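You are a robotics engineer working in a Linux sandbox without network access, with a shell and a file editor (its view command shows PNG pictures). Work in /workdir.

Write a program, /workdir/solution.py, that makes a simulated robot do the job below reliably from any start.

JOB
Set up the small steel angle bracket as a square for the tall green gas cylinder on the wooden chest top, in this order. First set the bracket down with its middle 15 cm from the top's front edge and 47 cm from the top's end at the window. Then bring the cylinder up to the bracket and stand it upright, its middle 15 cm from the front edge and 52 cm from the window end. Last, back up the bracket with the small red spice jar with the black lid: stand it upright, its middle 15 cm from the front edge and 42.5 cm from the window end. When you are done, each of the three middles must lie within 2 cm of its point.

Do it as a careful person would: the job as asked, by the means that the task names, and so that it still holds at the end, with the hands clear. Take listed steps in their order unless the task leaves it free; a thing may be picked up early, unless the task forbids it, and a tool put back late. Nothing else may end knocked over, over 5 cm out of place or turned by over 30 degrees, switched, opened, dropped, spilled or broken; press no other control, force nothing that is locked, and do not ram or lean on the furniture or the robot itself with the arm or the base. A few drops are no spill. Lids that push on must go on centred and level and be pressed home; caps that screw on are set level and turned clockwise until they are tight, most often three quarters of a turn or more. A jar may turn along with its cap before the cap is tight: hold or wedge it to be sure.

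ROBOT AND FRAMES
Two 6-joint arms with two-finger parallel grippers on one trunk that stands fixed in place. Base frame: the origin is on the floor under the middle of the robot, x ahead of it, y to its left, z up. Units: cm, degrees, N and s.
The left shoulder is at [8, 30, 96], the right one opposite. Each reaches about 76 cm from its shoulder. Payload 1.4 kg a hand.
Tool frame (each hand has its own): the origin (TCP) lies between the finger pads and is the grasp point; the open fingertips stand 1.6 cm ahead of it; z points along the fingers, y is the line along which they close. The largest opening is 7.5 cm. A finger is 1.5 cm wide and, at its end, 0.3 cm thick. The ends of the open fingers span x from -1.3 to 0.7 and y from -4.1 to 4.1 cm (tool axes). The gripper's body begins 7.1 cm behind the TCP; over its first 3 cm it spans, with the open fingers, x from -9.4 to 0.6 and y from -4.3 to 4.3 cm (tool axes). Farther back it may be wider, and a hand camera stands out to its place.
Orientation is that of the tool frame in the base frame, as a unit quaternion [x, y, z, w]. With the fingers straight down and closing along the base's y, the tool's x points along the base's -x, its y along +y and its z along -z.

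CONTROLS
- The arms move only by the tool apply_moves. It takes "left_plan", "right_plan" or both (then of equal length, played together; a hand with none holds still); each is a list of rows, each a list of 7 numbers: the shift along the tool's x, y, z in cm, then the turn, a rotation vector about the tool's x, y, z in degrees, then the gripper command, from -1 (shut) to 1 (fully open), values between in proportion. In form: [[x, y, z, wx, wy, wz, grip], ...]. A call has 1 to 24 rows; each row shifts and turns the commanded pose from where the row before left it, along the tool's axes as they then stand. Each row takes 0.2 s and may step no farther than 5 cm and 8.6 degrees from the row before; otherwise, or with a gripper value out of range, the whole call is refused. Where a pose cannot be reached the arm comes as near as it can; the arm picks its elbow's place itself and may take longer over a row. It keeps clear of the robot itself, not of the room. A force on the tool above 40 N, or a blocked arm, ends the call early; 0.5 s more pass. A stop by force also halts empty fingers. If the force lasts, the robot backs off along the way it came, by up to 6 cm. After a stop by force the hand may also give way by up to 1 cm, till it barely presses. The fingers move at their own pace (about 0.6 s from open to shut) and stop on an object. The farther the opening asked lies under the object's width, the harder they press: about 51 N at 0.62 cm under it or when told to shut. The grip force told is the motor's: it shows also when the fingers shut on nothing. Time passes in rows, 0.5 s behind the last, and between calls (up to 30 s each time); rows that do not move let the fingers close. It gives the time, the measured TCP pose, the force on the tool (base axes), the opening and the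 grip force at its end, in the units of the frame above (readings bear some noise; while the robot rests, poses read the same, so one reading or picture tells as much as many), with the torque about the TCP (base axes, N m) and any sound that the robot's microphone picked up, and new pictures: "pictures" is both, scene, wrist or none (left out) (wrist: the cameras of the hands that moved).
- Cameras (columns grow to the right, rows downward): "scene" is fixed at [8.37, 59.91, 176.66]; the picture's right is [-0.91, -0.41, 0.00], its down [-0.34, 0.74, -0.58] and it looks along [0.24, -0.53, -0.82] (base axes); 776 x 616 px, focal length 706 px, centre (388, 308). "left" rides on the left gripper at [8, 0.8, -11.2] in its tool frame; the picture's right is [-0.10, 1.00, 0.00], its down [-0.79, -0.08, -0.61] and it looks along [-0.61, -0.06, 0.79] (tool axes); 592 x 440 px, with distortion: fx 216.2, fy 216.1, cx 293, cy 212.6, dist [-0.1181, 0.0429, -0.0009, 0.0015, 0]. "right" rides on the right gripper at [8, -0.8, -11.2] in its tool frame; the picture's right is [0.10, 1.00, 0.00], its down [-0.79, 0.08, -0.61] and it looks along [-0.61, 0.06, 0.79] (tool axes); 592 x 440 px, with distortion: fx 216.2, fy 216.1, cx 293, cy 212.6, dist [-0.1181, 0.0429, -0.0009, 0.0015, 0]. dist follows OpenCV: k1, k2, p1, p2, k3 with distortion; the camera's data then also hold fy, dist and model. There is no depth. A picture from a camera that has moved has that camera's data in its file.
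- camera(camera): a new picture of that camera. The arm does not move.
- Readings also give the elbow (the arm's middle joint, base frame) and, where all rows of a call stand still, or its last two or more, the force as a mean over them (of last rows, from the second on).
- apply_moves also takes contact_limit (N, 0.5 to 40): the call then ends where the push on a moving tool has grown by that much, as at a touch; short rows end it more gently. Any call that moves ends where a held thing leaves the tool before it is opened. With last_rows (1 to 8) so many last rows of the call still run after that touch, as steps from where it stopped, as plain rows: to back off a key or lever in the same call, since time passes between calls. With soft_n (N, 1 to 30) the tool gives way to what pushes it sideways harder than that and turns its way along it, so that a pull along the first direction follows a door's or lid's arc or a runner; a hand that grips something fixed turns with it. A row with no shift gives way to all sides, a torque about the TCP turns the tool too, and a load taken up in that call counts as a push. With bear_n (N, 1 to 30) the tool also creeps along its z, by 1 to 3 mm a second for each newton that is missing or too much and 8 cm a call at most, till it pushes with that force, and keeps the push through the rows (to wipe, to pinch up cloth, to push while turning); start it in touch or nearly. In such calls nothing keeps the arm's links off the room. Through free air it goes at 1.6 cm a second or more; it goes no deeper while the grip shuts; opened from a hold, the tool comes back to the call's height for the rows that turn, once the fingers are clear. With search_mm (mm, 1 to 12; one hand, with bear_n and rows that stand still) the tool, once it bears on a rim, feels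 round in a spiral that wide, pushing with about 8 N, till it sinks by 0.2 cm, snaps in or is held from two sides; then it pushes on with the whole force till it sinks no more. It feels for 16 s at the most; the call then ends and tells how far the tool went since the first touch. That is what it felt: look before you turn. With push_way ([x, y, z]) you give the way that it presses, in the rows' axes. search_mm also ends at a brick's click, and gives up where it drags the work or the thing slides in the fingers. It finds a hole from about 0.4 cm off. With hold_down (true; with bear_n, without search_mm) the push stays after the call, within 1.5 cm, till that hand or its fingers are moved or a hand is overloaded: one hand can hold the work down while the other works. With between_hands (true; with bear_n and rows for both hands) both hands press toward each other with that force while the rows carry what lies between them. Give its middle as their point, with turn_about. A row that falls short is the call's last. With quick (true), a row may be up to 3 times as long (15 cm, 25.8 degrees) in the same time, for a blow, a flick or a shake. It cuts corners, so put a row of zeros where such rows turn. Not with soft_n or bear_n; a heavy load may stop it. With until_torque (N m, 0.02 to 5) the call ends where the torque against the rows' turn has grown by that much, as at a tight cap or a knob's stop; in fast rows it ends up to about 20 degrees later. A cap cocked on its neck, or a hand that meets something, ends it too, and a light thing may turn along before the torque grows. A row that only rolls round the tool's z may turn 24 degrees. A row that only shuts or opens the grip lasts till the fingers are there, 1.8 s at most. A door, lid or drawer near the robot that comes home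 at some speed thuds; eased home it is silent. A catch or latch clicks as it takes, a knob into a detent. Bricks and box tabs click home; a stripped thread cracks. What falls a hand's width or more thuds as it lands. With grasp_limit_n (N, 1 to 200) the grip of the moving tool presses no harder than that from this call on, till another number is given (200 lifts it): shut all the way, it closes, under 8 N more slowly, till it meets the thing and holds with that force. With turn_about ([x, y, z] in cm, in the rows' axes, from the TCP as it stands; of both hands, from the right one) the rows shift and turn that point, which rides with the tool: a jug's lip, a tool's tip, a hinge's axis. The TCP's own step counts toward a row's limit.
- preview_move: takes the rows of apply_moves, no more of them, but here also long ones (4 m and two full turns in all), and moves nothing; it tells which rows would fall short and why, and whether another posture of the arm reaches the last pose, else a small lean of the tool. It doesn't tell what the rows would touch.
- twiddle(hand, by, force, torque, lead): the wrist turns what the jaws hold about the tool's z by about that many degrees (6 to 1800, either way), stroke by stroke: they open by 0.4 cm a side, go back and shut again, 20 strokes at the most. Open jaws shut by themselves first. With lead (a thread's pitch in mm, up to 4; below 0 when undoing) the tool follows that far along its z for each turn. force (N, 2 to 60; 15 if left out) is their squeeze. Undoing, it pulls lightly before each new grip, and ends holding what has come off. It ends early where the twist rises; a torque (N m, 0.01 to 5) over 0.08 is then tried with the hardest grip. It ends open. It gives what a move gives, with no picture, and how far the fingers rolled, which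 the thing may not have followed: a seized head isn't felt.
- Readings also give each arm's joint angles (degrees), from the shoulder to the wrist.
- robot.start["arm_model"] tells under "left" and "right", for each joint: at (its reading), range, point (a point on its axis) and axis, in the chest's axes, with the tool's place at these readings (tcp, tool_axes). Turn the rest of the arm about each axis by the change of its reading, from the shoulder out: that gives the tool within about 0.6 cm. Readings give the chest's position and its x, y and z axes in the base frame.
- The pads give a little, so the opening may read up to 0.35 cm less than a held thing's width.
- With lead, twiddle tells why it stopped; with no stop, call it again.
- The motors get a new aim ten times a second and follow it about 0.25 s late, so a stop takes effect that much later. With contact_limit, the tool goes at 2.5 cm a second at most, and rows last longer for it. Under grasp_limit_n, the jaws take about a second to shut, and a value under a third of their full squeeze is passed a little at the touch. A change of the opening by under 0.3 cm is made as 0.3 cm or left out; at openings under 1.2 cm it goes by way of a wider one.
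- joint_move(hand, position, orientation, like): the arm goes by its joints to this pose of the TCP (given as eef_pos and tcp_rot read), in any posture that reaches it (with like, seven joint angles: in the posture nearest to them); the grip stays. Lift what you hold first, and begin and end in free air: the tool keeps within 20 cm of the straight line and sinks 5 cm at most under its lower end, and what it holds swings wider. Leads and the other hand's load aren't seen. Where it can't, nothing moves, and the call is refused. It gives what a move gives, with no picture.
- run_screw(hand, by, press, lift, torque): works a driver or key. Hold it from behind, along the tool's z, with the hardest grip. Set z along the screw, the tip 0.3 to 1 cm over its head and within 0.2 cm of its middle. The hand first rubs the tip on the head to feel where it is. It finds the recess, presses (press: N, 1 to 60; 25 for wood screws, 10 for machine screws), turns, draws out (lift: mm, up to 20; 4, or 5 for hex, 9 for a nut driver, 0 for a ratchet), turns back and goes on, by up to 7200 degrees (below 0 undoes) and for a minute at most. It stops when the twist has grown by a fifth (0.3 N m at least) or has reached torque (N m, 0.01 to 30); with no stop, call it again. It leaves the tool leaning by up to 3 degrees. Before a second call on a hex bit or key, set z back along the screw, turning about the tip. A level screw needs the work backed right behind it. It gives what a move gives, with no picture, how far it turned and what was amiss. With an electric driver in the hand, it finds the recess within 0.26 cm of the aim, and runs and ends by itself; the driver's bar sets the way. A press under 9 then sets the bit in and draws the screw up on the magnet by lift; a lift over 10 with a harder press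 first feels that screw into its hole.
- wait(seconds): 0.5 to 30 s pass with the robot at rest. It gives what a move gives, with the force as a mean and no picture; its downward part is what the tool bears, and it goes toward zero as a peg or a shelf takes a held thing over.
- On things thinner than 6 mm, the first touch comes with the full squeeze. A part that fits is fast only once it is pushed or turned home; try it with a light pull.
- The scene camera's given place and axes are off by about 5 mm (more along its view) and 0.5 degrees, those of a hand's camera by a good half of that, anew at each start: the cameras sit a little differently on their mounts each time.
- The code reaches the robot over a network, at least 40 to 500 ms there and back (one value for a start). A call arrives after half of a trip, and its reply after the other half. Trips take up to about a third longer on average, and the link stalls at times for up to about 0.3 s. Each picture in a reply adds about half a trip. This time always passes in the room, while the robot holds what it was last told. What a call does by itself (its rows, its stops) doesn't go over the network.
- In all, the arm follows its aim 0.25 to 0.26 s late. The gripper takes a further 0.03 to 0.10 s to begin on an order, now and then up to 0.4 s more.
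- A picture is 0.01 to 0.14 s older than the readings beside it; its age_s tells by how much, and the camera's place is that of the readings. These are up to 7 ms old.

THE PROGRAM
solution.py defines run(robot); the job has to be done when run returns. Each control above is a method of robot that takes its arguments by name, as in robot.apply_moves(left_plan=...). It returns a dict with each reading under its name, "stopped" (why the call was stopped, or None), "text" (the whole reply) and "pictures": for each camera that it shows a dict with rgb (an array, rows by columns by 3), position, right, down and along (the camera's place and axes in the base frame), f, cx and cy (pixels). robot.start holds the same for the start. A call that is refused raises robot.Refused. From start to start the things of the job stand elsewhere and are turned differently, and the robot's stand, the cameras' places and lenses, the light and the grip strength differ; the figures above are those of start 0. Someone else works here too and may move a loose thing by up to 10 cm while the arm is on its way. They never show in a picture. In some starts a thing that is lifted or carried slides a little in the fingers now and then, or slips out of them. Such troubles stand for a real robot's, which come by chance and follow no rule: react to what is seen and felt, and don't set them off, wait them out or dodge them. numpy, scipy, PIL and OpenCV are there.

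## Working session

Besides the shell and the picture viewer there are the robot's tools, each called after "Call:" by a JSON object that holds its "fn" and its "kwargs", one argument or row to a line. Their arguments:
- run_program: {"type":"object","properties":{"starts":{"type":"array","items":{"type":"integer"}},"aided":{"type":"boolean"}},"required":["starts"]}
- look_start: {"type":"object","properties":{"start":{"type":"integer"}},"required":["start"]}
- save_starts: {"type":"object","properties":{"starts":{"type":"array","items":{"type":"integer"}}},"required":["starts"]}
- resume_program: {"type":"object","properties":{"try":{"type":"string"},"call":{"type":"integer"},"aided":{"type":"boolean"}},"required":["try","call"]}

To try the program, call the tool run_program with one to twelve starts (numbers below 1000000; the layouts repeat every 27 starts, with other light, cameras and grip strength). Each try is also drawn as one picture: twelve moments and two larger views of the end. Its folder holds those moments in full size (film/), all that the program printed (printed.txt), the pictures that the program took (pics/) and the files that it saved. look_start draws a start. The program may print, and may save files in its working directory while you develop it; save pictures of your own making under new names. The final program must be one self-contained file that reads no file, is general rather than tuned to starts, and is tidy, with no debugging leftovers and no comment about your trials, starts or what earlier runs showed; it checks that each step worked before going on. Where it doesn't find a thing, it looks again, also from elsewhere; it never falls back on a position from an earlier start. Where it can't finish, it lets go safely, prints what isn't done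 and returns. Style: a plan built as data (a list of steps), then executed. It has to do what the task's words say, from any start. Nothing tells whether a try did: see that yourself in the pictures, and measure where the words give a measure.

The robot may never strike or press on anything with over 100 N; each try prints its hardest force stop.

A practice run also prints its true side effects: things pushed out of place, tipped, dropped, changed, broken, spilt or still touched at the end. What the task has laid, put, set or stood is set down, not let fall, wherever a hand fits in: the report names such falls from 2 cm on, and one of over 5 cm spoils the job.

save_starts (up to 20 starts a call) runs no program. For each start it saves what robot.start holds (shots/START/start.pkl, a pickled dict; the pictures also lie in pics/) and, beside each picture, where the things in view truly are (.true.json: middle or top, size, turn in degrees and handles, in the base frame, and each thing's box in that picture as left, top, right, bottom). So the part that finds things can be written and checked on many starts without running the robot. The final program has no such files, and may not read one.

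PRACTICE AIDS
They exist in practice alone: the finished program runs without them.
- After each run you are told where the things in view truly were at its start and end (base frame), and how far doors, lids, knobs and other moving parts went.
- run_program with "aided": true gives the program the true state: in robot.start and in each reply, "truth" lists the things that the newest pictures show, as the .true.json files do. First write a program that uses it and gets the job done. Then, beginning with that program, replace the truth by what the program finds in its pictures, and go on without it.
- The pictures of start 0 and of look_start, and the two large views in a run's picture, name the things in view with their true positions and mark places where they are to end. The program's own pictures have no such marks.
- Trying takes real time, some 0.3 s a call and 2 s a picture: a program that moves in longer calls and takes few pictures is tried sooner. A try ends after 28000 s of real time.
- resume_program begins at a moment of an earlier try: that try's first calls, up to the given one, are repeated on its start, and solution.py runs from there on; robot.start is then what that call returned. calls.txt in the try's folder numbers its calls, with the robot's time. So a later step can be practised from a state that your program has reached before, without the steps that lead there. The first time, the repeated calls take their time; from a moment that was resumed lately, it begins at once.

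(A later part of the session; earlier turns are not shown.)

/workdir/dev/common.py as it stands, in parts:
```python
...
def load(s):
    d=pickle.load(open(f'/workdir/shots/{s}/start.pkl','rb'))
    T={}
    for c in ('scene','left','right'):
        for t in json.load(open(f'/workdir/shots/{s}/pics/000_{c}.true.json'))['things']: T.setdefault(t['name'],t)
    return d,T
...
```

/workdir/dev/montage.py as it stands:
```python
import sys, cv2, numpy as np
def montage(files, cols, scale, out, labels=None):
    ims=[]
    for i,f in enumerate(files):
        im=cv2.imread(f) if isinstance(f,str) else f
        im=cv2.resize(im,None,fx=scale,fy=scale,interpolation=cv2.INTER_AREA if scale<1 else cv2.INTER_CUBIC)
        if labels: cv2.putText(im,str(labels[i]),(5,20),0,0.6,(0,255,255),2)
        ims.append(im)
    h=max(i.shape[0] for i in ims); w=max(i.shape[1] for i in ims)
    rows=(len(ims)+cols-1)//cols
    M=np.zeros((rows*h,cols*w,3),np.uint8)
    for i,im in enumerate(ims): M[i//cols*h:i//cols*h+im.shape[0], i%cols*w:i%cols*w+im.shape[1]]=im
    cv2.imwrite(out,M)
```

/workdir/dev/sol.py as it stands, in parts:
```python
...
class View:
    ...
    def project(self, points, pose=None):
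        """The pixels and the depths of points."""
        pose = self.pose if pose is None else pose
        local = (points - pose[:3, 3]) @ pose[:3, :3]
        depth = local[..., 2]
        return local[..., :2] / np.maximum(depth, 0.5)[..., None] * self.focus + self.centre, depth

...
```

```bash
cd /workdir/dev; cat src/5_plan.py
```

```text
# ---------------------------------------------------------------- planning

@dataclass(frozen=True)
class Handling:
    """How a thing is taken."""
    spot: tuple       # the point of the thing that comes between the pads
    pad: tuple        # where that point lies in the tool frame
    tilts: tuple      # leans of the fingers, the best first
    grips: tuple      # (heading from the thing's x or None for any, width, opening), the best first


HANDLING = {
    CYLINDER: Handling((0, 0, 2.3), (-0.4, 0, -0.4), (60, 70, 50), ((None, 5.7, 7.5),)),
    JAR: Handling((0, 0, 1.7), (-0.3, 0, 0.0), (50, 60, 40, 30), ((None, 4.4, 7.0), (None, 4.4, 6.0))),
    BRACKET: Handling((-1.4, 0, 0.5), (-0.25, 0, 0.6), (35, 25, 45, 15),
                      ((90, 0.2, 2.2), (-90, 0.2, 2.2), (0, 2.0, 3.8), (180, 2.0, 3.8))),
}
SWINGS = (0, -15, 15, -30, 30, -45, 45, -60, 60)
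STAND_OFF = 9.0
CARRY_HEIGHT = 1.5
RELEASE_PLAY = 1.6
FREE_DETOURS = box((0, -6, -12), (0, -8, 8), (0, 6, 12))
LEVEL_DETOURS = box((0, -3, 3, -6, 6, 10), (0, -4, 4), (0,))


def backed(pose, distance):
    return pose @ frame((0, 0, -distance))


def raised(pose, height):
    return nudged(pose, height * UP)


@dataclass(frozen=True)
class Grasp:
    """A way to take a thing: the hand, where the thing is to sit in it, and the opening."""
    side: str
    hold: np.ndarray
    width: float
    opening: float

    def tool(self, thing_pose):
        return thing_pose @ inverse(self.hold)

    def fits(self, opening):
        """Whether shut fingers with this opening hold the thing."""
        return abs(opening - self.width) < min(0.6, 0.6 * self.width)


class Planner:
    """Finds grasps and ways that the arms can reach and that touch nothing."""

    def __init__(self, sight):
        self.sight = sight
        self.tried = []   # the tool poses of the grasps chosen so far

    def gaps(self, points, ignored):
        """How far the points keep from the top, the wall behind it and each thing."""
        front = self.sight.top.corner[0]
        beside = np.maximum(front - points[:, 0], 0)
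        over = points[:, 2] - TOP_Z
        return [np.where(beside > 0, np.hypot(beside, np.maximum(over, 0)), over).min(),
                front + TOP_DEPTH - points[:, 0].max(),
                *(gap(points, *other) for other in self.sight.others(ignored).items())]

    def room(self, arm, poses, opening, ignored=None, hold=None, seed=None):
        """The gaps at each tool pose, or None where the arm cannot follow.

        With a hold, the ignored thing rides in the hand and has to stay over the top.
        """
        hand, joints, rows = np.concatenate(hand_pieces(opening)), seed, []
        for pose in poses:
            joints = arm.solve(pose, joints)
            if joints is None or arm.slack(joints) < 4:
                return None
            row = self.gaps(np.concatenate([placed(pose, hand), *arm.links(joints)]), ignored)
            if hold is not None:
                cargo = np.concatenate(body(ignored, pose @ hold))
                row += [cargo[:, 0].min() - self.sight.top.corner[0], *self.gaps(cargo, ignored)[1:]]
            rows.append(row)
        return np.array(rows)

    def route(self, arm, start, end, opening, cargo=None, hold=None, margin=1.5):
        """Waypoints to the end that keep the margin, or as much of it as both ends leave."""
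        ends = self.room(arm, [start, end], opening, cargo, hold, arm.joints)
        if ends is None:
            ends = self.room(arm, [end], opening, cargo, hold, arm.joints)
        if ends is None:
            return None
        least = np.minimum(margin, ends.min(0) - 0.2)
        middle = nudged(start, *(part / 2 for part in difference(start, end)))
        shifts = sorted(LEVEL_DETOURS if cargo else FREE_DETOURS, key=np.linalg.norm)[1:]
        ways = [[end]] + [[nudged(pose, shift) for pose in vias] + [end]
                          for shift in shifts for vias in ([middle], [end], [start], [start, end])]
        for way in ways:
            room = self.room(arm, through(start, way, 1.5, 8), opening, cargo, hold, arm.joints)
            if room is not None and (room >= least).all():
                return way
        return None

    def offers(self, shape):
        """All ways to take a thing where it stands, each with how awkward it is."""
        handling, pose, rated = HANDLING[shape], self.sight.poses[shape], []
        for side, arm in self.sight.arms.items():
            reach = pose[:3, 3] - arm.points[0]
            for rank, (turn, width, opening) in enumerate(handling.grips):
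                swings = SWINGS if turn is None else [wrapped(bearing(pose[:3, 0]) + turn - bearing(reach))]
                for swing, (tilt_rank, tilt) in itertools.product(swings, enumerate(handling.tilts)):
                    tool = tool_pose(placed(pose, np.array(handling.spot)), bearing(reach) + swing, tilt)
                    hold = frame(handling.pad) @ inverse(tool) @ pose
                    cost = abs(swing) / 20 + tilt_rank + rank / 4 + abs(reach[1]) / 5
                    if abs(swing) < 80:
                        rated.append((cost, Grasp(side, hold, width, opening)))
        return rated

    def entry(self, arm, shape, tool, opening):
        """The least gap to the other things as the hand comes to a pose or leaves it."""
        poses = [backed(tool, distance) for distance in np.linspace(0, STAND_OFF, 5)]
        room = self.room(arm, poses, opening, shape)
        return -np.inf if room is None else room[:, 1:].min()

    def rest_pose(self, shape, spot, yaw):
        """A thing standing at the spot, or a little beside it where a neighbour is very near."""
        def room(pose):
            points = np.concatenate(body(shape, pose))
            return min([0.9, *(gap(points, *other) for other in self.sight.others(shape).items())])

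        shifts = sorted(box((0,), np.arange(-0.8, 0.81, 0.1), (0,)), key=np.linalg.norm)
        best = max((nudged(standing(shape, spot, yaw), shift) for shift in shifts), key=room)
        return best if room(best) > 0.2 else None

    def landing(self, shape, grasp, spot):
        """The pose in which a thing that is held like this can be set down at the spot, or None."""
        arm = self.sight.arms[grasp.side]
        natural = bearing(spot - arm.points[0, :2]) if shape.round else 0
        closing = grasp.tool(standing(shape, spot))[:3, 1]
        for margin, swing in itertools.product((0.8, 0.2), SWINGS):
            pose = self.rest_pose(shape, spot, natural + swing + 90 - bearing(closing))
            if pose is not None and self.entry(arm, shape, grasp.tool(pose), grasp.width + RELEASE_PLAY) > margin:
                return pose
        return None

    def carry_route(self, shape, grasp, start, end):
        """The tool's waypoints that take a thing low over the top from one pose to another."""
        start, end = (raised(grasp.tool(pose), CARRY_HEIGHT) for pose in (start, end))
        return self.route(self.sight.arms[grasp.side], start, end, grasp.width, shape, grasp.hold)

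    def grasp(self, shape, spot):
        """The best Grasp with which the thing can be taken and brought to the spot, or None."""
        pose, rated = self.sight.poses[shape], []
        for cost, grasp in self.offers(shape):
            tool = grasp.tool(pose)
            room = self.entry(self.sight.arms[grasp.side], shape, tool, grasp.opening)
            repeats = sum(np.all(np.less(apart(tool, tried), (2, 8))) for tried in self.tried)
            if room > 0.15:
                rated.append((cost + 4 * max(0, 1.2 - room) + 2 * repeats, grasp))
        for _, grasp in sorted(rated, key=lambda offer: offer[0])[:12]:
            end = self.landing(shape, grasp, spot)
            if end is not None and self.carry_route(shape, grasp, pose, end):
                self.tried.append(grasp.tool(pose))
                return grasp
        return None

    def spots_aside(self, shape, goals):
        """Spots near a thing that are well clear of the goals and the other things."""
        here = self.sight.poses[shape][:2, 3]
        taken = [*goals, *(pose[:2, 3] for pose in self.sight.others(shape).values())]
        spots = [self.sight.top.point(x, y) for x in (8, 12, 16, 20) for y in range(15, 90, 3)]
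        spots = [spot for spot in spots if np.linalg.norm(taken - spot, axis=1).min() > 9]
        return sorted(spots, key=lambda spot: np.linalg.norm(spot - here))[:5]
```

```bash
cd /workdir/dev; cat src/6_work.py
```

```text
# ---------------------------------------------------------------- the work

@dataclass(frozen=True)
class Step:
    """Stand a thing with its middle so far from the top's front edge and its window end."""
    shape: Shape
    from_front: float
    from_window: float


PLAN = [
    Step(BRACKET, from_front=15, from_window=47),
    Step(CYLINDER, from_front=15, from_window=52),
    Step(JAR, from_front=15, from_window=42.5),
]
TOLERANCE = 1.4
MOST_MOVES = 12

OUTWARD = {"left": 1, "right": -1}
LOOKOUTS = (("right", 40, 15), ("left", 62, -15), ("right", 22, 0), ("left", 80, 0))
FREE_PACE, CARRY_PACE, FINE_PACE = 2.5, 1.0, 0.6   # cm a row


def rest_pose(side, spread=32):
    """Where a hand waits, clear of the top and out of the scene camera's way."""
    return tool_pose((22, OUTWARD[side] * spread, 102), -OUTWARD[side] * 10, 28)


class Worker:
    """Moves the hands, looks, and checks each move."""

    def __init__(self, robot):
        self.robot = robot
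        self.arms = {side: Arm(side, robot.start) for side in OUTWARD}
        self.sight = Sight(self.arms)
        self.planner = Planner(self.sight)
        self.engaged = None   # the arm whose fingers are at a thing
        self.resting = set()

    # ------------------------------------------------------------ single moves

    def send(self, plans, **options):
        try:
            reply = self.robot.apply_moves(**{f"{arm.side}_plan": rows for arm, rows in plans.items()},
                                           **options)
        except self.robot.Refused as refusal:
            raise Trouble(f"a move was refused: {refusal}") from refusal
        for arm in self.arms.values():
            arm.read(reply)
        if reply["stopped"]:
            for arm in plans:
                arm.reset_command()
        return reply

    def hold_still(self, arms, rows=1, **options):
        return self.send({arm: [[0.0] * 6 + [arm.grip]] * rows for arm in arms}, **options)

    def set_opening(self, arm, opening):
        arm.grip = float(np.clip(2 * opening / FULL_OPENING - 1, -1, 1))
        self.hold_still([arm], rows=4)

    def follow(self, arm, commands):
        """Sends joint commands as rows of tool steps."""
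        self.resting.discard(arm)
        for first in range(0, len(commands), 24):
            part = commands[first:first + 24]
            poses = [arm.chain(joints)[0] for joints in [arm.command, *part]]
            steps = [inverse(before) @ after for before, after in zip(poses, poses[1:])]
            rows = [[*step[:3, 3].tolist(), *turn_of(step).tolist(), arm.grip] for step in steps]
            stopped = self.send({arm: rows})["stopped"]
            if stopped:
                raise Trouble(f"the {arm.side} hand was stopped: {stopped}")
            arm.command = part[-1]

    def move(self, arm, waypoints, pace):
        """Takes the tool through true poses, in straight lines."""
        self.follow(arm, arm.commands(through(arm.pose, waypoints, pace, 2 * pace)))

    def travel(self, arm, pose):
        """Takes an empty hand to a pose, around whatever is in the way."""
        way = self.planner.route(arm, arm.pose, pose, arm.opening)
        if way is None:
            raise Trouble(f"the {arm.side} hand has no free way")
        self.move(arm, way, FREE_PACE)

    def rest(self, *arms):
        for arm in arms:
            if arm not in self.resting:
                self.travel(arm, rest_pose(arm.side))
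                self.resting.add(arm)

    # ------------------------------------------------------------ looking

    def look(self, *arms):
        pictures = self.hold_still(arms, pictures="both")["pictures"]
        overview = len(self.resting) == len(self.arms)
        self.sight.look(pictures, (CYLINDER, JAR, BRACKET, KNOB) if overview else (CYLINDER, JAR, BRACKET))

    def prepare(self):
        """Draws the hands back, finds the top and fits the cameras."""
        for arm in self.arms.values():
            self.move(arm, [nudged(arm.pose, (-4, 0, 9), (0, -8, 0))], FREE_PACE)
        for spread in (32, 42, 24):
            for arm in self.arms.values():
                self.move(arm, [rest_pose(arm.side, spread)], FREE_PACE)
            pictures = self.hold_still(self.arms.values(), pictures="both")["pictures"]
            if self.sight.find_top(pictures["scene"]):
                break
        else:
            raise Trouble("the chest top is not in sight")
        for side in self.arms:
            self.sight.fit_mount(side, pictures[side])
        self.resting.update(self.arms.values())

    def survey(self, shapes):
        """Looks for the things from the rest poses, and from nearer while one is missing."""
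        self.rest(*self.arms.values())
        self.look(*self.arms.values())
        missing = set(shapes) - self.sight.seen
        for side, from_window, heading in LOOKOUTS:
            arm = self.arms[side]
            lookout = tool_pose((*self.sight.top.point(2, from_window), TOP_Z + 15), heading, 45)
            if missing and self.planner.entry(arm, None, lookout, arm.opening) > 2:
                self.travel(arm, lookout)
                self.look(arm)
                missing -= self.sight.seen
                self.rest(arm)
        if missing:
            raise Trouble("not in sight: " + ", ".join(shape.name for shape in missing))

    # ------------------------------------------------------------ handling

    def approach(self, arm, shape, grasp):
        """Closes in on a thing by stages, with a look before each."""
        aim = self.sight.poses[shape]
        self.set_opening(arm, grasp.opening)
        self.travel(arm, backed(grasp.tool(aim), STAND_OFF))
        for distance in (5.0, 0, 0, 0, 0):
            self.look(arm)
            if shape not in self.sight.seen:
                raise Trouble(f"the {shape.name} is out of sight")
            shift, turn = apart(aim, self.sight.poses[shape])
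            if shift > 1.2 or turn > 25:
                raise Trouble(f"the {shape.name} is not where it was")
            tool = backed(grasp.tool(self.sight.poses[shape]), distance)
            if distance == 0 and apart(arm.pose, tool)[0] < 0.3:
                return
            self.engaged = arm
            self.move(arm, [tool], CARRY_PACE)
        raise Trouble(f"the {arm.side} hand does not settle at the {shape.name}")

    def grip(self, arm, shape, grasp):
        offset = (inverse(arm.pose) @ self.sight.poses[shape] - grasp.hold)[:3, 3]
        self.set_opening(arm, 0)
        if not grasp.fits(arm.opening):
            raise Trouble(f"the fingers missed the {shape.name}")
        arm.held, arm.hold = shape, nudged(grasp.hold, offset * (1, 0, 1))

    def check_hold(self, arm, grasp):
        """Looks at the held thing; gives the grasp as it is now."""
        self.look(arm)
        if not grasp.fits(arm.opening):
            raise Trouble(f"the {arm.held.name} has left the fingers")
        return replace(grasp, hold=arm.hold)

    def carry(self, arm, shape, grasp, spot):
        """Lifts the held thing a little and brings it over the spot; gives its pose there."""
        lifted = raised(arm.pose, CARRY_HEIGHT)
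        self.follow(arm, arm.bear(shape.weight))
        self.move(arm, [lifted], FINE_PACE)
        for _ in range(14):
            now = self.check_hold(arm, grasp)
            here, end = self.sight.poses[shape], self.planner.landing(shape, now, spot)
            if end is None:
                raise Trouble(f"there is no room for the {shape.name}")
            if np.linalg.norm((here - end)[:2, 3]) < 0.35 and apart(here, end)[1] < 4:
                return end
            below = standing(shape, here[:2, 3], bearing(here[:3, 0]))
            way = self.planner.carry_route(shape, now, below, end)
            if way is None:
                raise Trouble(f"there is no free way for the {shape.name}")
            lifted = raised(now.tool(below), CARRY_HEIGHT)
            low = underside(shape, here) < CARRY_HEIGHT / 2
            self.move(arm, [lifted if low else between(lifted, way[0], 9, 40)[0]], CARRY_PACE)
        raise Trouble(f"the {shape.name} does not settle over its spot")

    def set_down(self, arm, shape, grasp, end):
        """Lowers the held thing until it stands on the top."""
        for _ in range(3):
            self.move(arm, [raised(end @ inverse(arm.hold), -0.2)], FINE_PACE)
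            self.check_hold(arm, grasp)
            if underside(shape, self.sight.poses[shape]) < 0.3:
                return
        raise Trouble(f"the {shape.name} does not come down")

    def let_go(self):
        """Opens the fingers that are at a thing, with the thing on the top, and draws them out."""
        arm = self.engaged
        if arm is None:
            return
        if arm.held:
            shape, pose = arm.held, arm.pose @ arm.hold
            rest = standing(shape, pose[:2, 3], bearing(pose[:3, 0]))
            if arm.opening > 0.08 and underside(shape, pose) > 0.3:
                self.move(arm, [rest @ inverse(arm.hold)], FINE_PACE)
            self.follow(arm, arm.bear(0.0))
            self.sight.poses[shape], arm.held = rest, None
        if arm.grip == -1:
            self.set_opening(arm, arm.opening + RELEASE_PLAY)
        self.engaged = None
        self.move(arm, [backed(arm.pose, STAND_OFF)], CARRY_PACE)

    def bring(self, shape, spot, grasp):
        arm = self.arms[grasp.side]
        self.approach(arm, shape, grasp)
        self.grip(arm, shape, grasp)
        self.set_down(arm, shape, grasp, self.carry(arm, shape, grasp, spot))

    # ------------------------------------------------------------ the plan

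    def goal(self, step):
        return self.sight.top.point(step.from_front, step.from_window)

    def miss(self, step):
        """How far a step's thing was last seen from its point."""
        if step.shape not in self.sight.poses:
            return np.inf
        return np.linalg.norm(self.sight.poses[step.shape][:2, 3] - self.goal(step))

    def open_steps(self, plan):
        """The first step that does not hold, and all after it."""
        return list(itertools.dropwhile(lambda step: self.miss(step) <= TOLERANCE, plan))

    def advance(self, plan):
        """Does the first open step, or first clears away a later thing that forestalls or blocks it."""
        step, *later = self.open_steps(plan)
        early = [other.shape for other in reversed(later) if self.miss(other) < 2 * TOLERANCE]
        moves = [] if early else [(step.shape, self.goal(step))]
        ends = np.array([self.goal(step), self.sight.poses[step.shape][:2, 3]])

        def nearness(shape):
            return np.linalg.norm(ends - self.sight.poses[shape][:2, 3], axis=1).min()

        for shape in early or sorted((other.shape for other in later), key=nearness):
            moves += [(shape, spot) for spot in self.planner.spots_aside(shape, map(self.goal, plan))]
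        for shape, spot in moves:
            grasp = self.planner.grasp(shape, spot)
            if grasp:
                return self.bring(shape, spot, grasp)
        raise Trouble(f"the {step.shape.name} cannot be brought to its point")

    def execute(self, plan):
        """Works through the plan, checking all of it after each move; gives the open steps."""
        self.prepare()
        for count in range(MOST_MOVES + 3):
            try:
                self.let_go()
                self.survey([step.shape for step in plan])
                if not self.open_steps(plan) or count >= MOST_MOVES:
                    break
                self.advance(plan)
            except Trouble as trouble:
                print(f"Trying again: {trouble}.")
        return self.open_steps(plan)


def run(robot):
    try:
        undone = Worker(robot).execute(PLAN)
    except Trouble as trouble:
        print(f"Stopping: {trouble}.")
        undone = PLAN
    for step in undone:
        print(f"Not done: the {step.shape.name} at {step.from_front} cm from the front edge "
              f"and {step.from_window} cm from the window end.")
    if not undone:
        print("Done: the bracket, the cylinder and the jar stand at their points.")
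```

```bash
cd /workdir/dev; ls; cat devlog.py build.py ed.py common.py replay.py t5.py e5.py
```

```text
build.py
cache.py
common.py
crops.py
devlog.py
e1.py
e2.py
e3.py
e4.py
e5.py
ed.py
errmodel.py
ex1.py
ex2.py
ex3.py
ex4.py
ex5.py
exlib.py
fit0.py
fitdims.pkl
fitdims.py
grip0.py
kin.py
lag.py
montage.py
replay.py
sol.py
src
t1.py
t2.py
t3.py
t4.py
t5.py
t6.py
t7.py
import pickle as _pickle, traceback as _tb, time as _time
_NAMES={CYLINDER:'soda gas cylinder',JAR:'paprika jar',BRACKET:'angle bracket',KNOB:'spare wooden knob'}
_run=run
def run(robot):
    log=[('start',{},robot.start)]; out=open('trace.txt','w'); truth={}; looks=[]
    def note(r):
        for t in r.get('truth') or []: truth[t['name']]=t
    note(robot.start)
    def f(v): return '['+' '.join(f'{x:.2f}' for x in np.ravel(v))+']'
    class R:
        start=robot.start; Refused=robot.Refused
        def apply_moves(s,**k):
            r=robot.apply_moves(**k); log.append(('apply_moves',k,r)); note(r)
            fr=[x.name for x in _tb.extract_stack()[:-1] if x.name not in ('send','run','execute','<module>','hold_still','_look')][-2:]
            for side in ('left','right'):
                if side+'_plan' in k:
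                    print(f"#{len(log)-1} t{r['t']} {'.'.join(fr)} {side[0]} n{len(k[side+'_plan'])} p{r[side+'_eef_pos']} F{r[side+'_contact_force']} w{r[side+'_width']} g{r[side+'_grasp_force']} {r['stopped'] or ''} {[(a,r[a]) for a in r if 'reach' in a or 'sound' in a or 'heard' in a] or ''}",file=out,flush=True)
            return r
    look0=Sight.look
    def _look(self,pictures,shapes):
        looks.append(dict(call=len(log)-1,shapes=[x.name for x in shapes],held={k:(a.held.name,a.hold) for k,a in self.arms.items() if a.held},poses={k.name:v for k,v in self.poses.items()}))
        look0(self,pictures,shapes); s='     '
        for side,a in self.arms.items():
            if side in pictures:
                d=difference(a.reading,a.pose); s+=f' {side[0]}err{f(d[0])}{f(d[1])}'
                if a.held: s+=f' hold{f(a.hold[:3,3])} lean{lean(self.poses[a.held]):.1f} under{underside(a.held,self.poses[a.held]):.2f}'
        s+='\n     '
        off=self.top.corner-(np.array(truth['canning chest top']['top'])-(17,51,0)) if truth else None
        fresh={t['name'] for t in log[-1][2].get('truth') or []}
        for sh in shapes:
            nm=_NAMES[sh]; s+=' '+nm.split()[-1][:4]+('' if sh in self.seen else '*' if any(a.held is sh for a in self.arms.values()) else '?')
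            if sh not in self.poses: s+='LOST'; continue
            p=self.poses[sh]
            if nm in fresh:
                t=truth[nm]; s+=f" e{f(p[:3,3]-off-t['centre'])}"+(f" y{wrapped(bearing(p[:3,0])-t['yaw']):.0f}" if sh is BRACKET else '')+(f" TILT{t['tilt']}" if t['tilt'] else '')
                if sh is not KNOB: s+=f" @{t['centre']}"
            else: s+=' '+f(p[:3,3]-self.top.corner)+(f" y{bearing(p[:3,0]):.0f}" if sh is BRACKET else '')
        print(s,file=out,flush=True)
    Sight.look=_look
    try: _run(R())
    finally:
        Sight.look=look0
        out.close()
        small=[(a,k,dict(r,pictures={c:{x:y for x,y in p.items() if x!='rgb'} for c,p in (r.get('pictures') or {}).items()})) for a,k,r in log]
        with open('log.pkl','wb') as fh: _pickle.dump(small,fh)
        with open('looks.pkl','wb') as fh: _pickle.dump(looks,fh)
import glob,sys
parts=[open(f).read().strip('\n') for f in sorted(glob.glob('/workdir/dev/src/[0-9]*.py'))]
text='\n\n\n'.join(parts)+'\n'
open('/workdir/dev/sol.py','w').write(text)
if len(sys.argv)>1:
    extra=''.join('\n\n'+open(f).read() for f in sys.argv[1:] if f!='final')
    open('/workdir/solution.py','w').write(text+extra)
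print(len(text.splitlines()),'lines')
def sub(f,a,b):
    f='/workdir/dev/src/'+f; s=open(f).read(); assert s.count(a)==1,(f,a,s.count(a)); open(f,'w').write(s.replace(a,b))
import json,pickle,os,sys
import numpy as np, cv2
def load(s):
    d=pickle.load(open(f'/workdir/shots/{s}/start.pkl','rb'))
    T={}
    for c in ('scene','left','right'):
        for t in json.load(open(f'/workdir/shots/{s}/pics/000_{c}.true.json'))['things']: T.setdefault(t['name'],t)
    return d,T
def project(p,P):
    P=np.asarray(P,float)-p['position']
    x=P@p['right'];y=P@p['down'];z=P@p['along']
    x=x/z;y=y/z
    if 'dist' in p:
        k1,k2,p1,p2,k3=p['dist'];r2=x*x+y*y
        rad=1+k1*r2+k2*r2**2+k3*r2**3
        x,y=x*rad+2*p1*x*y+p2*(r2+2*x*x),y*rad+p1*(r2+2*y*y)+2*p2*x*y
    return np.stack([p['f']*x+p['cx'],p.get('fy',p['f'])*y+p['cy']],-1)
def rectify(p,x0,x1,y0,y1,z,ppc):
    xs=x1-np.arange(int((x1-x0)*ppc))/ppc; ys=y1-np.arange(int((y1-y0)*ppc))/ppc
    X,Y=np.meshgrid(xs,ys,indexing='ij')
    uv=project(p,np.stack([X,Y,np.full_like(X,z)],-1)).astype(np.float32)
    return cv2.remap(p['rgb'],uv[...,0],uv[...,1],cv2.INTER_CUBIC)
def ring(c,r,z,n=48):
    a=np.linspace(0,2*np.pi,n); return np.c_[c[0]+r*np.cos(a),c[1]+r*np.sin(a),np.full(n,z)]
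def seg(a,b,n=60): return np.linspace(a,b,n)
def true_curves(T):
    C=[]
    cx,cy,z=T['canning chest top']['top']
    P=[[cx-17,cy-51,z],[cx-17,cy+51,z],[cx+20,cy+51,z],[cx+20,cy-51,z]]
    for i in range(4): C.append(seg(P[i],P[(i+1)%4],200))
    if 'soda gas cylinder' in T:
        c=T['soda gas cylinder']['centre']; z0=c[2]-9.7
        C+=[ring(c,2.9,z0),ring(c,2.9,z0+15),ring(c,0.9,z0+19.4)]
    if 'paprika jar' in T:
        c=T['paprika jar']['centre']; z0=c[2]-3.75
        C+=[ring(c,2.2,z0),ring(c,2.1,z0+7.5)]
    if 'angle bracket' in T:
        t=T['angle bracket'];c=np.array(t['centre']);a=np.radians(t['yaw']);R=np.array([[np.cos(a),-np.sin(a),0],[np.sin(a),np.cos(a),0],[0,0,1]])
        L=np.array([[1.5,1,-1.5],[-1.5,1,-1.5],[-1.5,1,1.5],[-1.5,-1,1.5],[-1.5,-1,-1.5],[1.5,-1,-1.5],[1.5,1,-1.5]])
        C.append(L@R.T+c)
    return C
def overlay(p,C,k=1,col=(0,255,255),im=None):
    if im is None: im=cv2.resize(p['rgb'][...,::-1],None,fx=k,fy=k,interpolation=cv2.INTER_CUBIC).copy()
    for c in C:
        Q=np.asarray(c)-p['position']; z=Q@p['along']
        ok=(z>0.45*np.linalg.norm(Q,axis=1))
        uv=(project(p,c)+0.5)*k-0.5
        for i in range(len(c)-1):
            if ok[i] and ok[i+1]: cv2.line(im,tuple(np.round(uv[i]*16).astype(int)),tuple(np.round(uv[i+1]*16).astype(int)),col,1,cv2.LINE_AA,4)
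    return im
def runlog(name):
    L=pickle.load(open(f'/workdir/runs/{name}/log.pkl','rb')); T={}; out=[]
    for tag,r in L:
        T=dict(T)
        for t in r.get('truth') or []: T[t['name']]=t
        out.append((tag,r,T))
    return out
def trylog(name,rgb=True):
    import glob
    L=pickle.load(open(f'/workdir/runs/{name}/log.pkl','rb'))
    nums=iter(sorted({os.path.basename(f).split('_')[0] for f in glob.glob(f'/workdir/runs/{name}/pics/*.png')},key=int))
    for i,(a,k,r) in enumerate(L):
        if not r['pictures']: continue
        n=next(nums,None)
        for c,p in r['pictures'].items():
            p['file']=f'/workdir/runs/{name}/pics/{n}_{c}.png'
            if rgb and n is not None: p['rgb']=cv2.imread(p['file'])[...,::-1].copy()
    return L
"""Replays the looks of a logged try through the present Sight."""
import sys,pickle,time
from common import *
import sol
from sol import *
NAMES={CYLINDER:'soda gas cylinder',JAR:'paprika jar',BRACKET:'angle bracket',KNOB:'spare wooden knob'}
BY={s.name:s for s in NAMES}
def f(v): return '['+' '.join(f'{x:5.2f}' for x in np.ravel(v))+']'
def replay(name,limit=None):
    L=trylog(name); looks=pickle.load(open(f'/workdir/runs/{name}/looks.pkl','rb'))
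    arms={s:Arm(s,L[0][2]) for s in ('left','right')}; sight=Sight(arms)
    first=looks[0]['call']-1
    for a in arms.values(): a.read(L[first][2])
    assert sight.find_top(L[first][2]['pictures']['scene'])
    for s in arms: sight.fit_mount(s,L[first][2]['pictures'][s])
    T={}; upto=0; held={}
    orig=sight.locate; got={}
    def locate(shape,views): got['views']=views; return orig(shape,views)
    sight.locate=locate
    for lk in looks[:limit]:
        i=lk['call']; r=L[i][2]
        for _,_,q in L[upto:i+1]:
            for t in q.get('truth') or []: T[t['name']]=t
        upto=i+1
        for s,a in arms.items():
            a.read(r)
            if s in lk['held']:
                if not a.held: a.held=BY[lk['held'][s][0]]; a.hold=lk['held'][s][1]
            elif a.held:
                sight.poses[a.held]=lk['poses'][a.held.name]; a.held=None
        sight.look(r['pictures'],[BY[x] for x in lk['shapes']])
        off=sight.top.corner-(np.array(T['canning chest top']['top'])-(17,51,0))
        fresh={t['name'] for t in r.get('truth') or []}
        truth={sh:(frame(np.array(T[n]['centre'])+off,(0,0,T[n]['yaw'])),T[n]['tilt']) for sh,n in NAMES.items() if n in fresh}
        yield i,sight,got['views'],truth,[BY[x] for x in lk['shapes']]
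def report(name,verbose):
    out=[]; worst={}
    for i,sight,views,truth,shapes in replay(name):
        s=f'#{i:3d}'; flag=False
        for sh in shapes[:3]:
            h=any(a.held is sh for a in sight.arms.values())
            s+=' '+sh.name.split()[-1][:4]+('*' if h else ' ' if sh in sight.seen else '?')
            if sh not in sight.poses: s+='LOST'; flag=True; continue
            if sh in truth:
                e=(sight.poses[sh]-truth[sh][0])[:3,3]; s+=f(e); flag|=np.linalg.norm(e)>0.5
                worst[sh.name]=max(worst.get(sh.name,0),np.linalg.norm(e))
                if sh is BRACKET: y=wrapped(bearing(sight.poses[sh][:3,0])-bearing(truth[sh][0][:3,0])); s+=f' y{y:4.0f}'; flag|=abs(y)>15
                if h: s+=f' lean {lean(sight.poses[sh]):.1f}/{truth[sh][1]}'
            flag|= not h and sh not in sight.seen
        if flag or verbose: out.append(s)
    return name+' '+' '.join(f'{k}:{v:.2f}' for k,v in worst.items())+'\n'+'\n'.join(out)
if __name__=='__main__':
    from multiprocessing import Pool
    cv2.setNumThreads(1)
    names=[a for a in sys.argv[1:] if a!='-v']
    with Pool(2) as p:
        for text in p.starmap(report,[(n,'-v' in sys.argv) for n in names]): print(text)
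import sys,time
from common import runlog,load
from sol import *
np.set_printoptions(precision=2,suppress=True,linewidth=200)
D=[]
for n in ['003_start3']+[f'004_start{n}' for n in (0,2,9,14,17,24,34,38)]:
    L=runlog(n)
    for s in ('left','right'):
        row=[]
        for i in (2,3,5,14):
            if s not in L[i][1].get('pictures',{}): continue
            arms={s:Arm(s,L[0][1]) for s in ('left','right')}; S=Sight(arms)
            for a in arms.values(): a.read(L[i][1])
            if arms[s].opening<3: continue
            m=arms[s].mount; S.fit_mount(s,L[i][1]['pictures'][s]); d=difference(m,arms[s].mount)[0]; row.append(d)
        D.append(row[0]); print(n,s,*row)
print(np.mean(D,0),np.std(D,0))
for n in range(40):
    d,T=load(n); arms={s:Arm(s,d) for s in ('left','right')}; S=Sight(arms)
    ok=S.find_top(d['pictures']['scene']); cx,cy,_=T['canning chest top']['top']
    if not ok: print(n,'no top'); continue
    off=S.top.corner-[cx-17,cy-51,88.5]
    S.look({'scene':d['pictures']['scene']},(CYLINDER,JAR,BRACKET,KNOB)); out=''
    for sh,nm in {CYLINDER:'soda gas cylinder',JAR:'paprika jar',BRACKET:'angle bracket',KNOB:'spare wooden knob'}.items():
        if sh in S.poses and nm in T:
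            e=S.poses[sh][:2,3]-off[:2]-T[nm]['centre'][:2]
            out+=f" {nm.split()[-1][:4]}{' ' if sh in S.seen else '?'}{e[0]:5.2f},{e[1]:5.2f}"
            if sh is BRACKET: out+=f" yaw{wrapped(bearing(S.poses[sh][:3,0])-T[nm]['yaw']):5.0f}"
        else: out+=f" {nm.split()[-1][:4]} {'GHOST' if sh in S.poses else 'LOST '}      "
    print(n,off[:2],out)
from common import *
from sol import *
from montage import montage
ims=[]
for s in range(0,40):
    d,T=load(s)
    arms={k:Arm(k,d) for k in ('left','right')}; S=Sight(arms); S.find_top(d['pictures']['scene'])
    v=S.open_view('scene',d['pictures']['scene']); v.weigh(S.top)
    off=S.top.corner-(np.array(T['canning chest top']['top'])-(17,51,0))
    P=frame(np.array(T['paprika jar']['centre'])+off); u,w=v.project(P[:3,3])[0].astype(int); H=32;k=3.5
    def crop(a): return cv2.resize(cv2.copyMakeBorder(a.astype(np.float32),2*H,2*H,2*H,2*H,0)[w+H:w+3*H,u+H:u+3*H],None,fx=k,fy=k)
    im=crop(v.rgb[...,::-1]*1.3).clip(0,255).astype(np.uint8)
    ev=crop(np.dstack([v.evidence[q] for q in ('black','red','red')])*127+127).clip(0,255).astype(np.uint8)
    for _,pts in JAR.parts:
        h=cv2.convexHull(((v.project(placed(P,pts))[0]-(u-H,w-H)+0.5)*k).astype(np.int32)); cv2.polylines(ev,[h],True,(0,255,0))
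    im=np.vstack([im,ev]); cv2.putText(im,str(s),(2,14),0,0.45,(0,255,255)); ims.append(im)
montage(ims[:24],8,1,'/tmp/m3.png')
```

```bash
cd /workdir; ls; ls tries 2>/dev/null | tail -20; cat dev/e4.py dev/crops.py
```

```text
dev
pics
runs
shots
solution.py
start0
from replay import *
from montage import montage
shape={'jar':JAR,'cyl':CYLINDER,'bra':BRACKET}[sys.argv[1]]
keys={JAR:('black','red','red'),CYLINDER:('brass','green','green'),BRACKET:('steel','mirror','edge')}[shape]
ims=[]; H=int(os.environ.get('H',60)); k=225/(2*H)
for spec in sys.argv[2:]:
    n,cs=spec.split(':'); cs=[int(x) for x in cs.split(',')]
    for i,sight,vs,truth,_ in replay(n):
        if i>max(cs): break
        if i not in cs or shape not in truth: continue
        T=truth[shape][0]
        for v in vs:
            px,d=v.project(T[:3,3]); u,w=px.astype(int)
            if d<2 or not(-H/2<u<v.free.shape[1]+H/2 and -H/2<w<v.free.shape[0]+H/2): continue
            free=sight.unhidden(v,shape,T)
            def crop(a): return cv2.resize(cv2.copyMakeBorder(a.astype(np.float32),2*H,2*H,2*H,2*H,0)[w+H:w+3*H,u+H:u+3*H],None,fx=k,fy=k)
            im=crop(v.rgb[...,::-1]*(0.5+0.5*free[...,None])*1.3).clip(0,255).astype(np.uint8)
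            ev=crop(np.dstack([v.evidence[q] for q in keys])*127+127).clip(0,255).astype(np.uint8)
            for pose,col in ((T,(0,255,0)),(sight.poses.get(shape),(255,0,255))):
                if pose is None: continue
                for _,pts in shape.parts:
                    h=cv2.convexHull(((v.project(placed(pose,pts))[0]-(u-H,w-H)+0.5)*k).astype(np.int32))
                    cv2.polylines(ev,[h],True,col)
            m=v.match(shape,T,free)
            im=np.vstack([im,ev]); cv2.putText(im,f"{n[4:]}#{i}",(2,14),0,0.45,(0,255,255)); cv2.putText(im,' '.join(f'{a:.0f}/{b:.0f}' for a,b,_ in m),(2,30),0,0.45,(0,255,255)); ims.append(im)
montage(ims,8,1,'/tmp/m3.png')
import sys
from common import *
def crops(name,calls,thing='angle bracket',size=45,k=4,L=None):
    L=L or trylog(name); out=[]; T={}
    for i,(a,kw,r) in enumerate(L):
        for t in r.get('truth') or []: T[t['name']]=t
        if i not in calls: continue
        for c,p in r['pictures'].items():
            u,v=project(p,T[thing]['centre']).astype(int)
            if not (0<u<p['rgb'].shape[1] and 0<v<p['rgb'].shape[0]): continue
            im=cv2.copyMakeBorder(p['rgb'],size,size,size,size,0)[v:v+2*size,u:u+2*size]
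            im=cv2.resize(im,None,fx=k,fy=k,interpolation=cv2.INTER_CUBIC)[...,::-1].copy()
            cv2.putText(im,f'{name[4:]} #{i} {c}',(4,16),0,0.5,(0,255,255),1); out.append(im)
    return out
if __name__=='__main__':
    from montage import montage
    ims=[]
    for spec in sys.argv[1:]:
        n,c=spec.split(':'); ims+=crops(n,[int(x) for x in c.split(',')],k=3)
    montage(ims,7,1,'/tmp/crops.png')
```

```bash
cd /workdir/dev; export OMP_NUM_THREADS=1 OPENBLAS_NUM_THREADS=1; grep -n "jar" /workdir/runs/011_start8/trace.txt | head -5; grep -n "^#" /workdir/runs/011_start8/trace.txt | awk '{print $1,$3,$4}' | tr '\n' ';' | cut -c1-3000; python - <<'E'
from common import *
from sol import *
from montage import montage
ims=[]
for s in (0,3,5,8,11,14,17,20):
    d,T=load(s)
    p=d['pictures']['scene']; u,v=project(p,T['paprika jar']['centre']).astype(int); H=28
    im=cv2.resize(p['rgb'][v-H:v+H,u-H:u+H,::-1],None,fx=7,fy=7,interpolation=cv2.INTER_CUBIC).copy(); cv2.putText(im,str(s),(2,14),0,0.45,(0,255,255)); ims.append(im)
montage(ims,4,1,'/tmp/m3.png')
E
```

```text
10:      cyli e[-0.01 -0.00 0.00] @[54.6, 13.8, 98.2] jar e[-0.02 -0.13 0.05] @[50.7, -19.9, 92.2] brac e[0.07 -0.02 0.00] y1 @[48.5, -14.1, 90.0] knob e[0.07 -0.24 0.00]
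15:      cyli e[-0.01 0.01 0.00] @[54.6, 13.8, 98.2] jar e[0.01 -0.14 0.05] @[50.7, -19.9, 92.2] brac? e[0.07 -0.02 0.00] y1 @[48.5, -14.1, 90.0]
20:      cyli e[-0.01 0.01 0.00] @[54.6, 13.8, 98.2] jar e[0.01 -0.14 0.05] @[50.7, -19.9, 92.2] brac e[0.07 -0.03 0.00] y1 @[48.5, -14.1, 90.0] knob e[0.07 -0.24 0.00]
25:      cyli e[0.01 0.06 0.00] @[54.6, 13.8, 98.2] jar e[0.01 -0.16 0.05] @[50.7, -19.9, 92.2] brac? e[0.07 -0.03 0.00] y1 @[48.5, -14.1, 90.0]
30:      cyli e[-0.00 0.02 0.00] @[54.6, 13.8, 98.2] jar e[-0.00 -0.14 0.05] @[50.7, -19.9, 92.2] brac e[0.07 -0.03 0.00] y1 @[48.5, -14.1, 90.0] knob e[0.07 -0.24 0.00]
1:#1 move.follow l;2:#2 move.follow r;3:#3 move.follow l;4:#4 move.follow r;5:#5 _run_code.prepare l;6:#5 _run_code.prepare r;7:#6 survey.look l;8:#6 survey.look r;11:#7 approach.set_opening r;12:#8 move.follow r;13:#9 approach.look r;16:#10 move.follow r;17:#11 survey.look l;18:#11 survey.look r;21:#12 approach.set_opening r;22:#13 move.follow r;23:#14 approach.look r;26:#15 move.follow r;27:#16 survey.look l;28:#16 survey.look r;31:#17 approach.set_opening r;32:#18 move.follow r;33:#19 approach.look r;36:#20 move.follow r;37:#21 approach.look r;40:#22 move.follow r;41:#23 move.follow r;42:#24 survey.look l;43:#24 survey.look r;46:#25 approach.set_opening r;47:#26 move.follow r;48:#27 approach.look r;51:#28 move.follow r;52:#29 approach.look r;55:#30 move.follow r;56:#31 approach.look r;59:#32 grip.set_opening r;60:#33 carry.follow r;61:#34 move.follow r;62:#35 check_hold.look r;65:#36 move.follow r;66:#37 check_hold.look r;69:#38 move.follow r;70:#39 check_hold.look r;73:#40 move.follow r;74:#41 check_hold.look r;77:#42 let_go.follow r;78:#43 let_go.set_opening r;79:#44 move.follow r;80:#45 move.follow r;81:#46 survey.look l;82:#46 survey.look r;85:#47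 approach.set_opening l;86:#48 move.follow l;87:#49 approach.look l;90:#50 move.follow l;91:#51 approach.look l;94:#52 move.follow l;95:#53 approach.look l;98:#54 grip.set_opening l;99:#55 carry.follow l;100:#56 move.follow l;101:#57 check_hold.look l;104:#58 move.follow l;105:#59 check_hold.look l;108:#60 move.follow l;109:#61 check_hold.look l;112:#62 move.follow l;113:#63 check_hold.look l;116:#64 let_go.follow l;117:#65 let_go.set_opening l;118:#66 move.follow l;119:#67 move.follow l;120:#68 survey.look l;121:#68 survey.look r;124:#69 approach.set_opening r;125:#70 move.follow r;126:#71 approach.look r;129:#72 move.follow r;130:#73 approach.look r;133:#74 move.follow r;134:#75 approach.look r;137:#76 grip.set_opening r;138:#77 carry.follow r;139:#78 move.follow r;140:#79 check_hold.look r;143:#80 move.follow r;144:#81 check_hold.look r;147:#82 move.follow r;148:#83 check_hold.look r;151:#84 move.follow r;152:#85 check_hold.look r;155:#86 let_go.follow r;156:#87 let_go.set_opening r;157:#88 move.follow r;158:#89 move.follow r;159:#90 survey.look l;160:#90 survey.look r;
```

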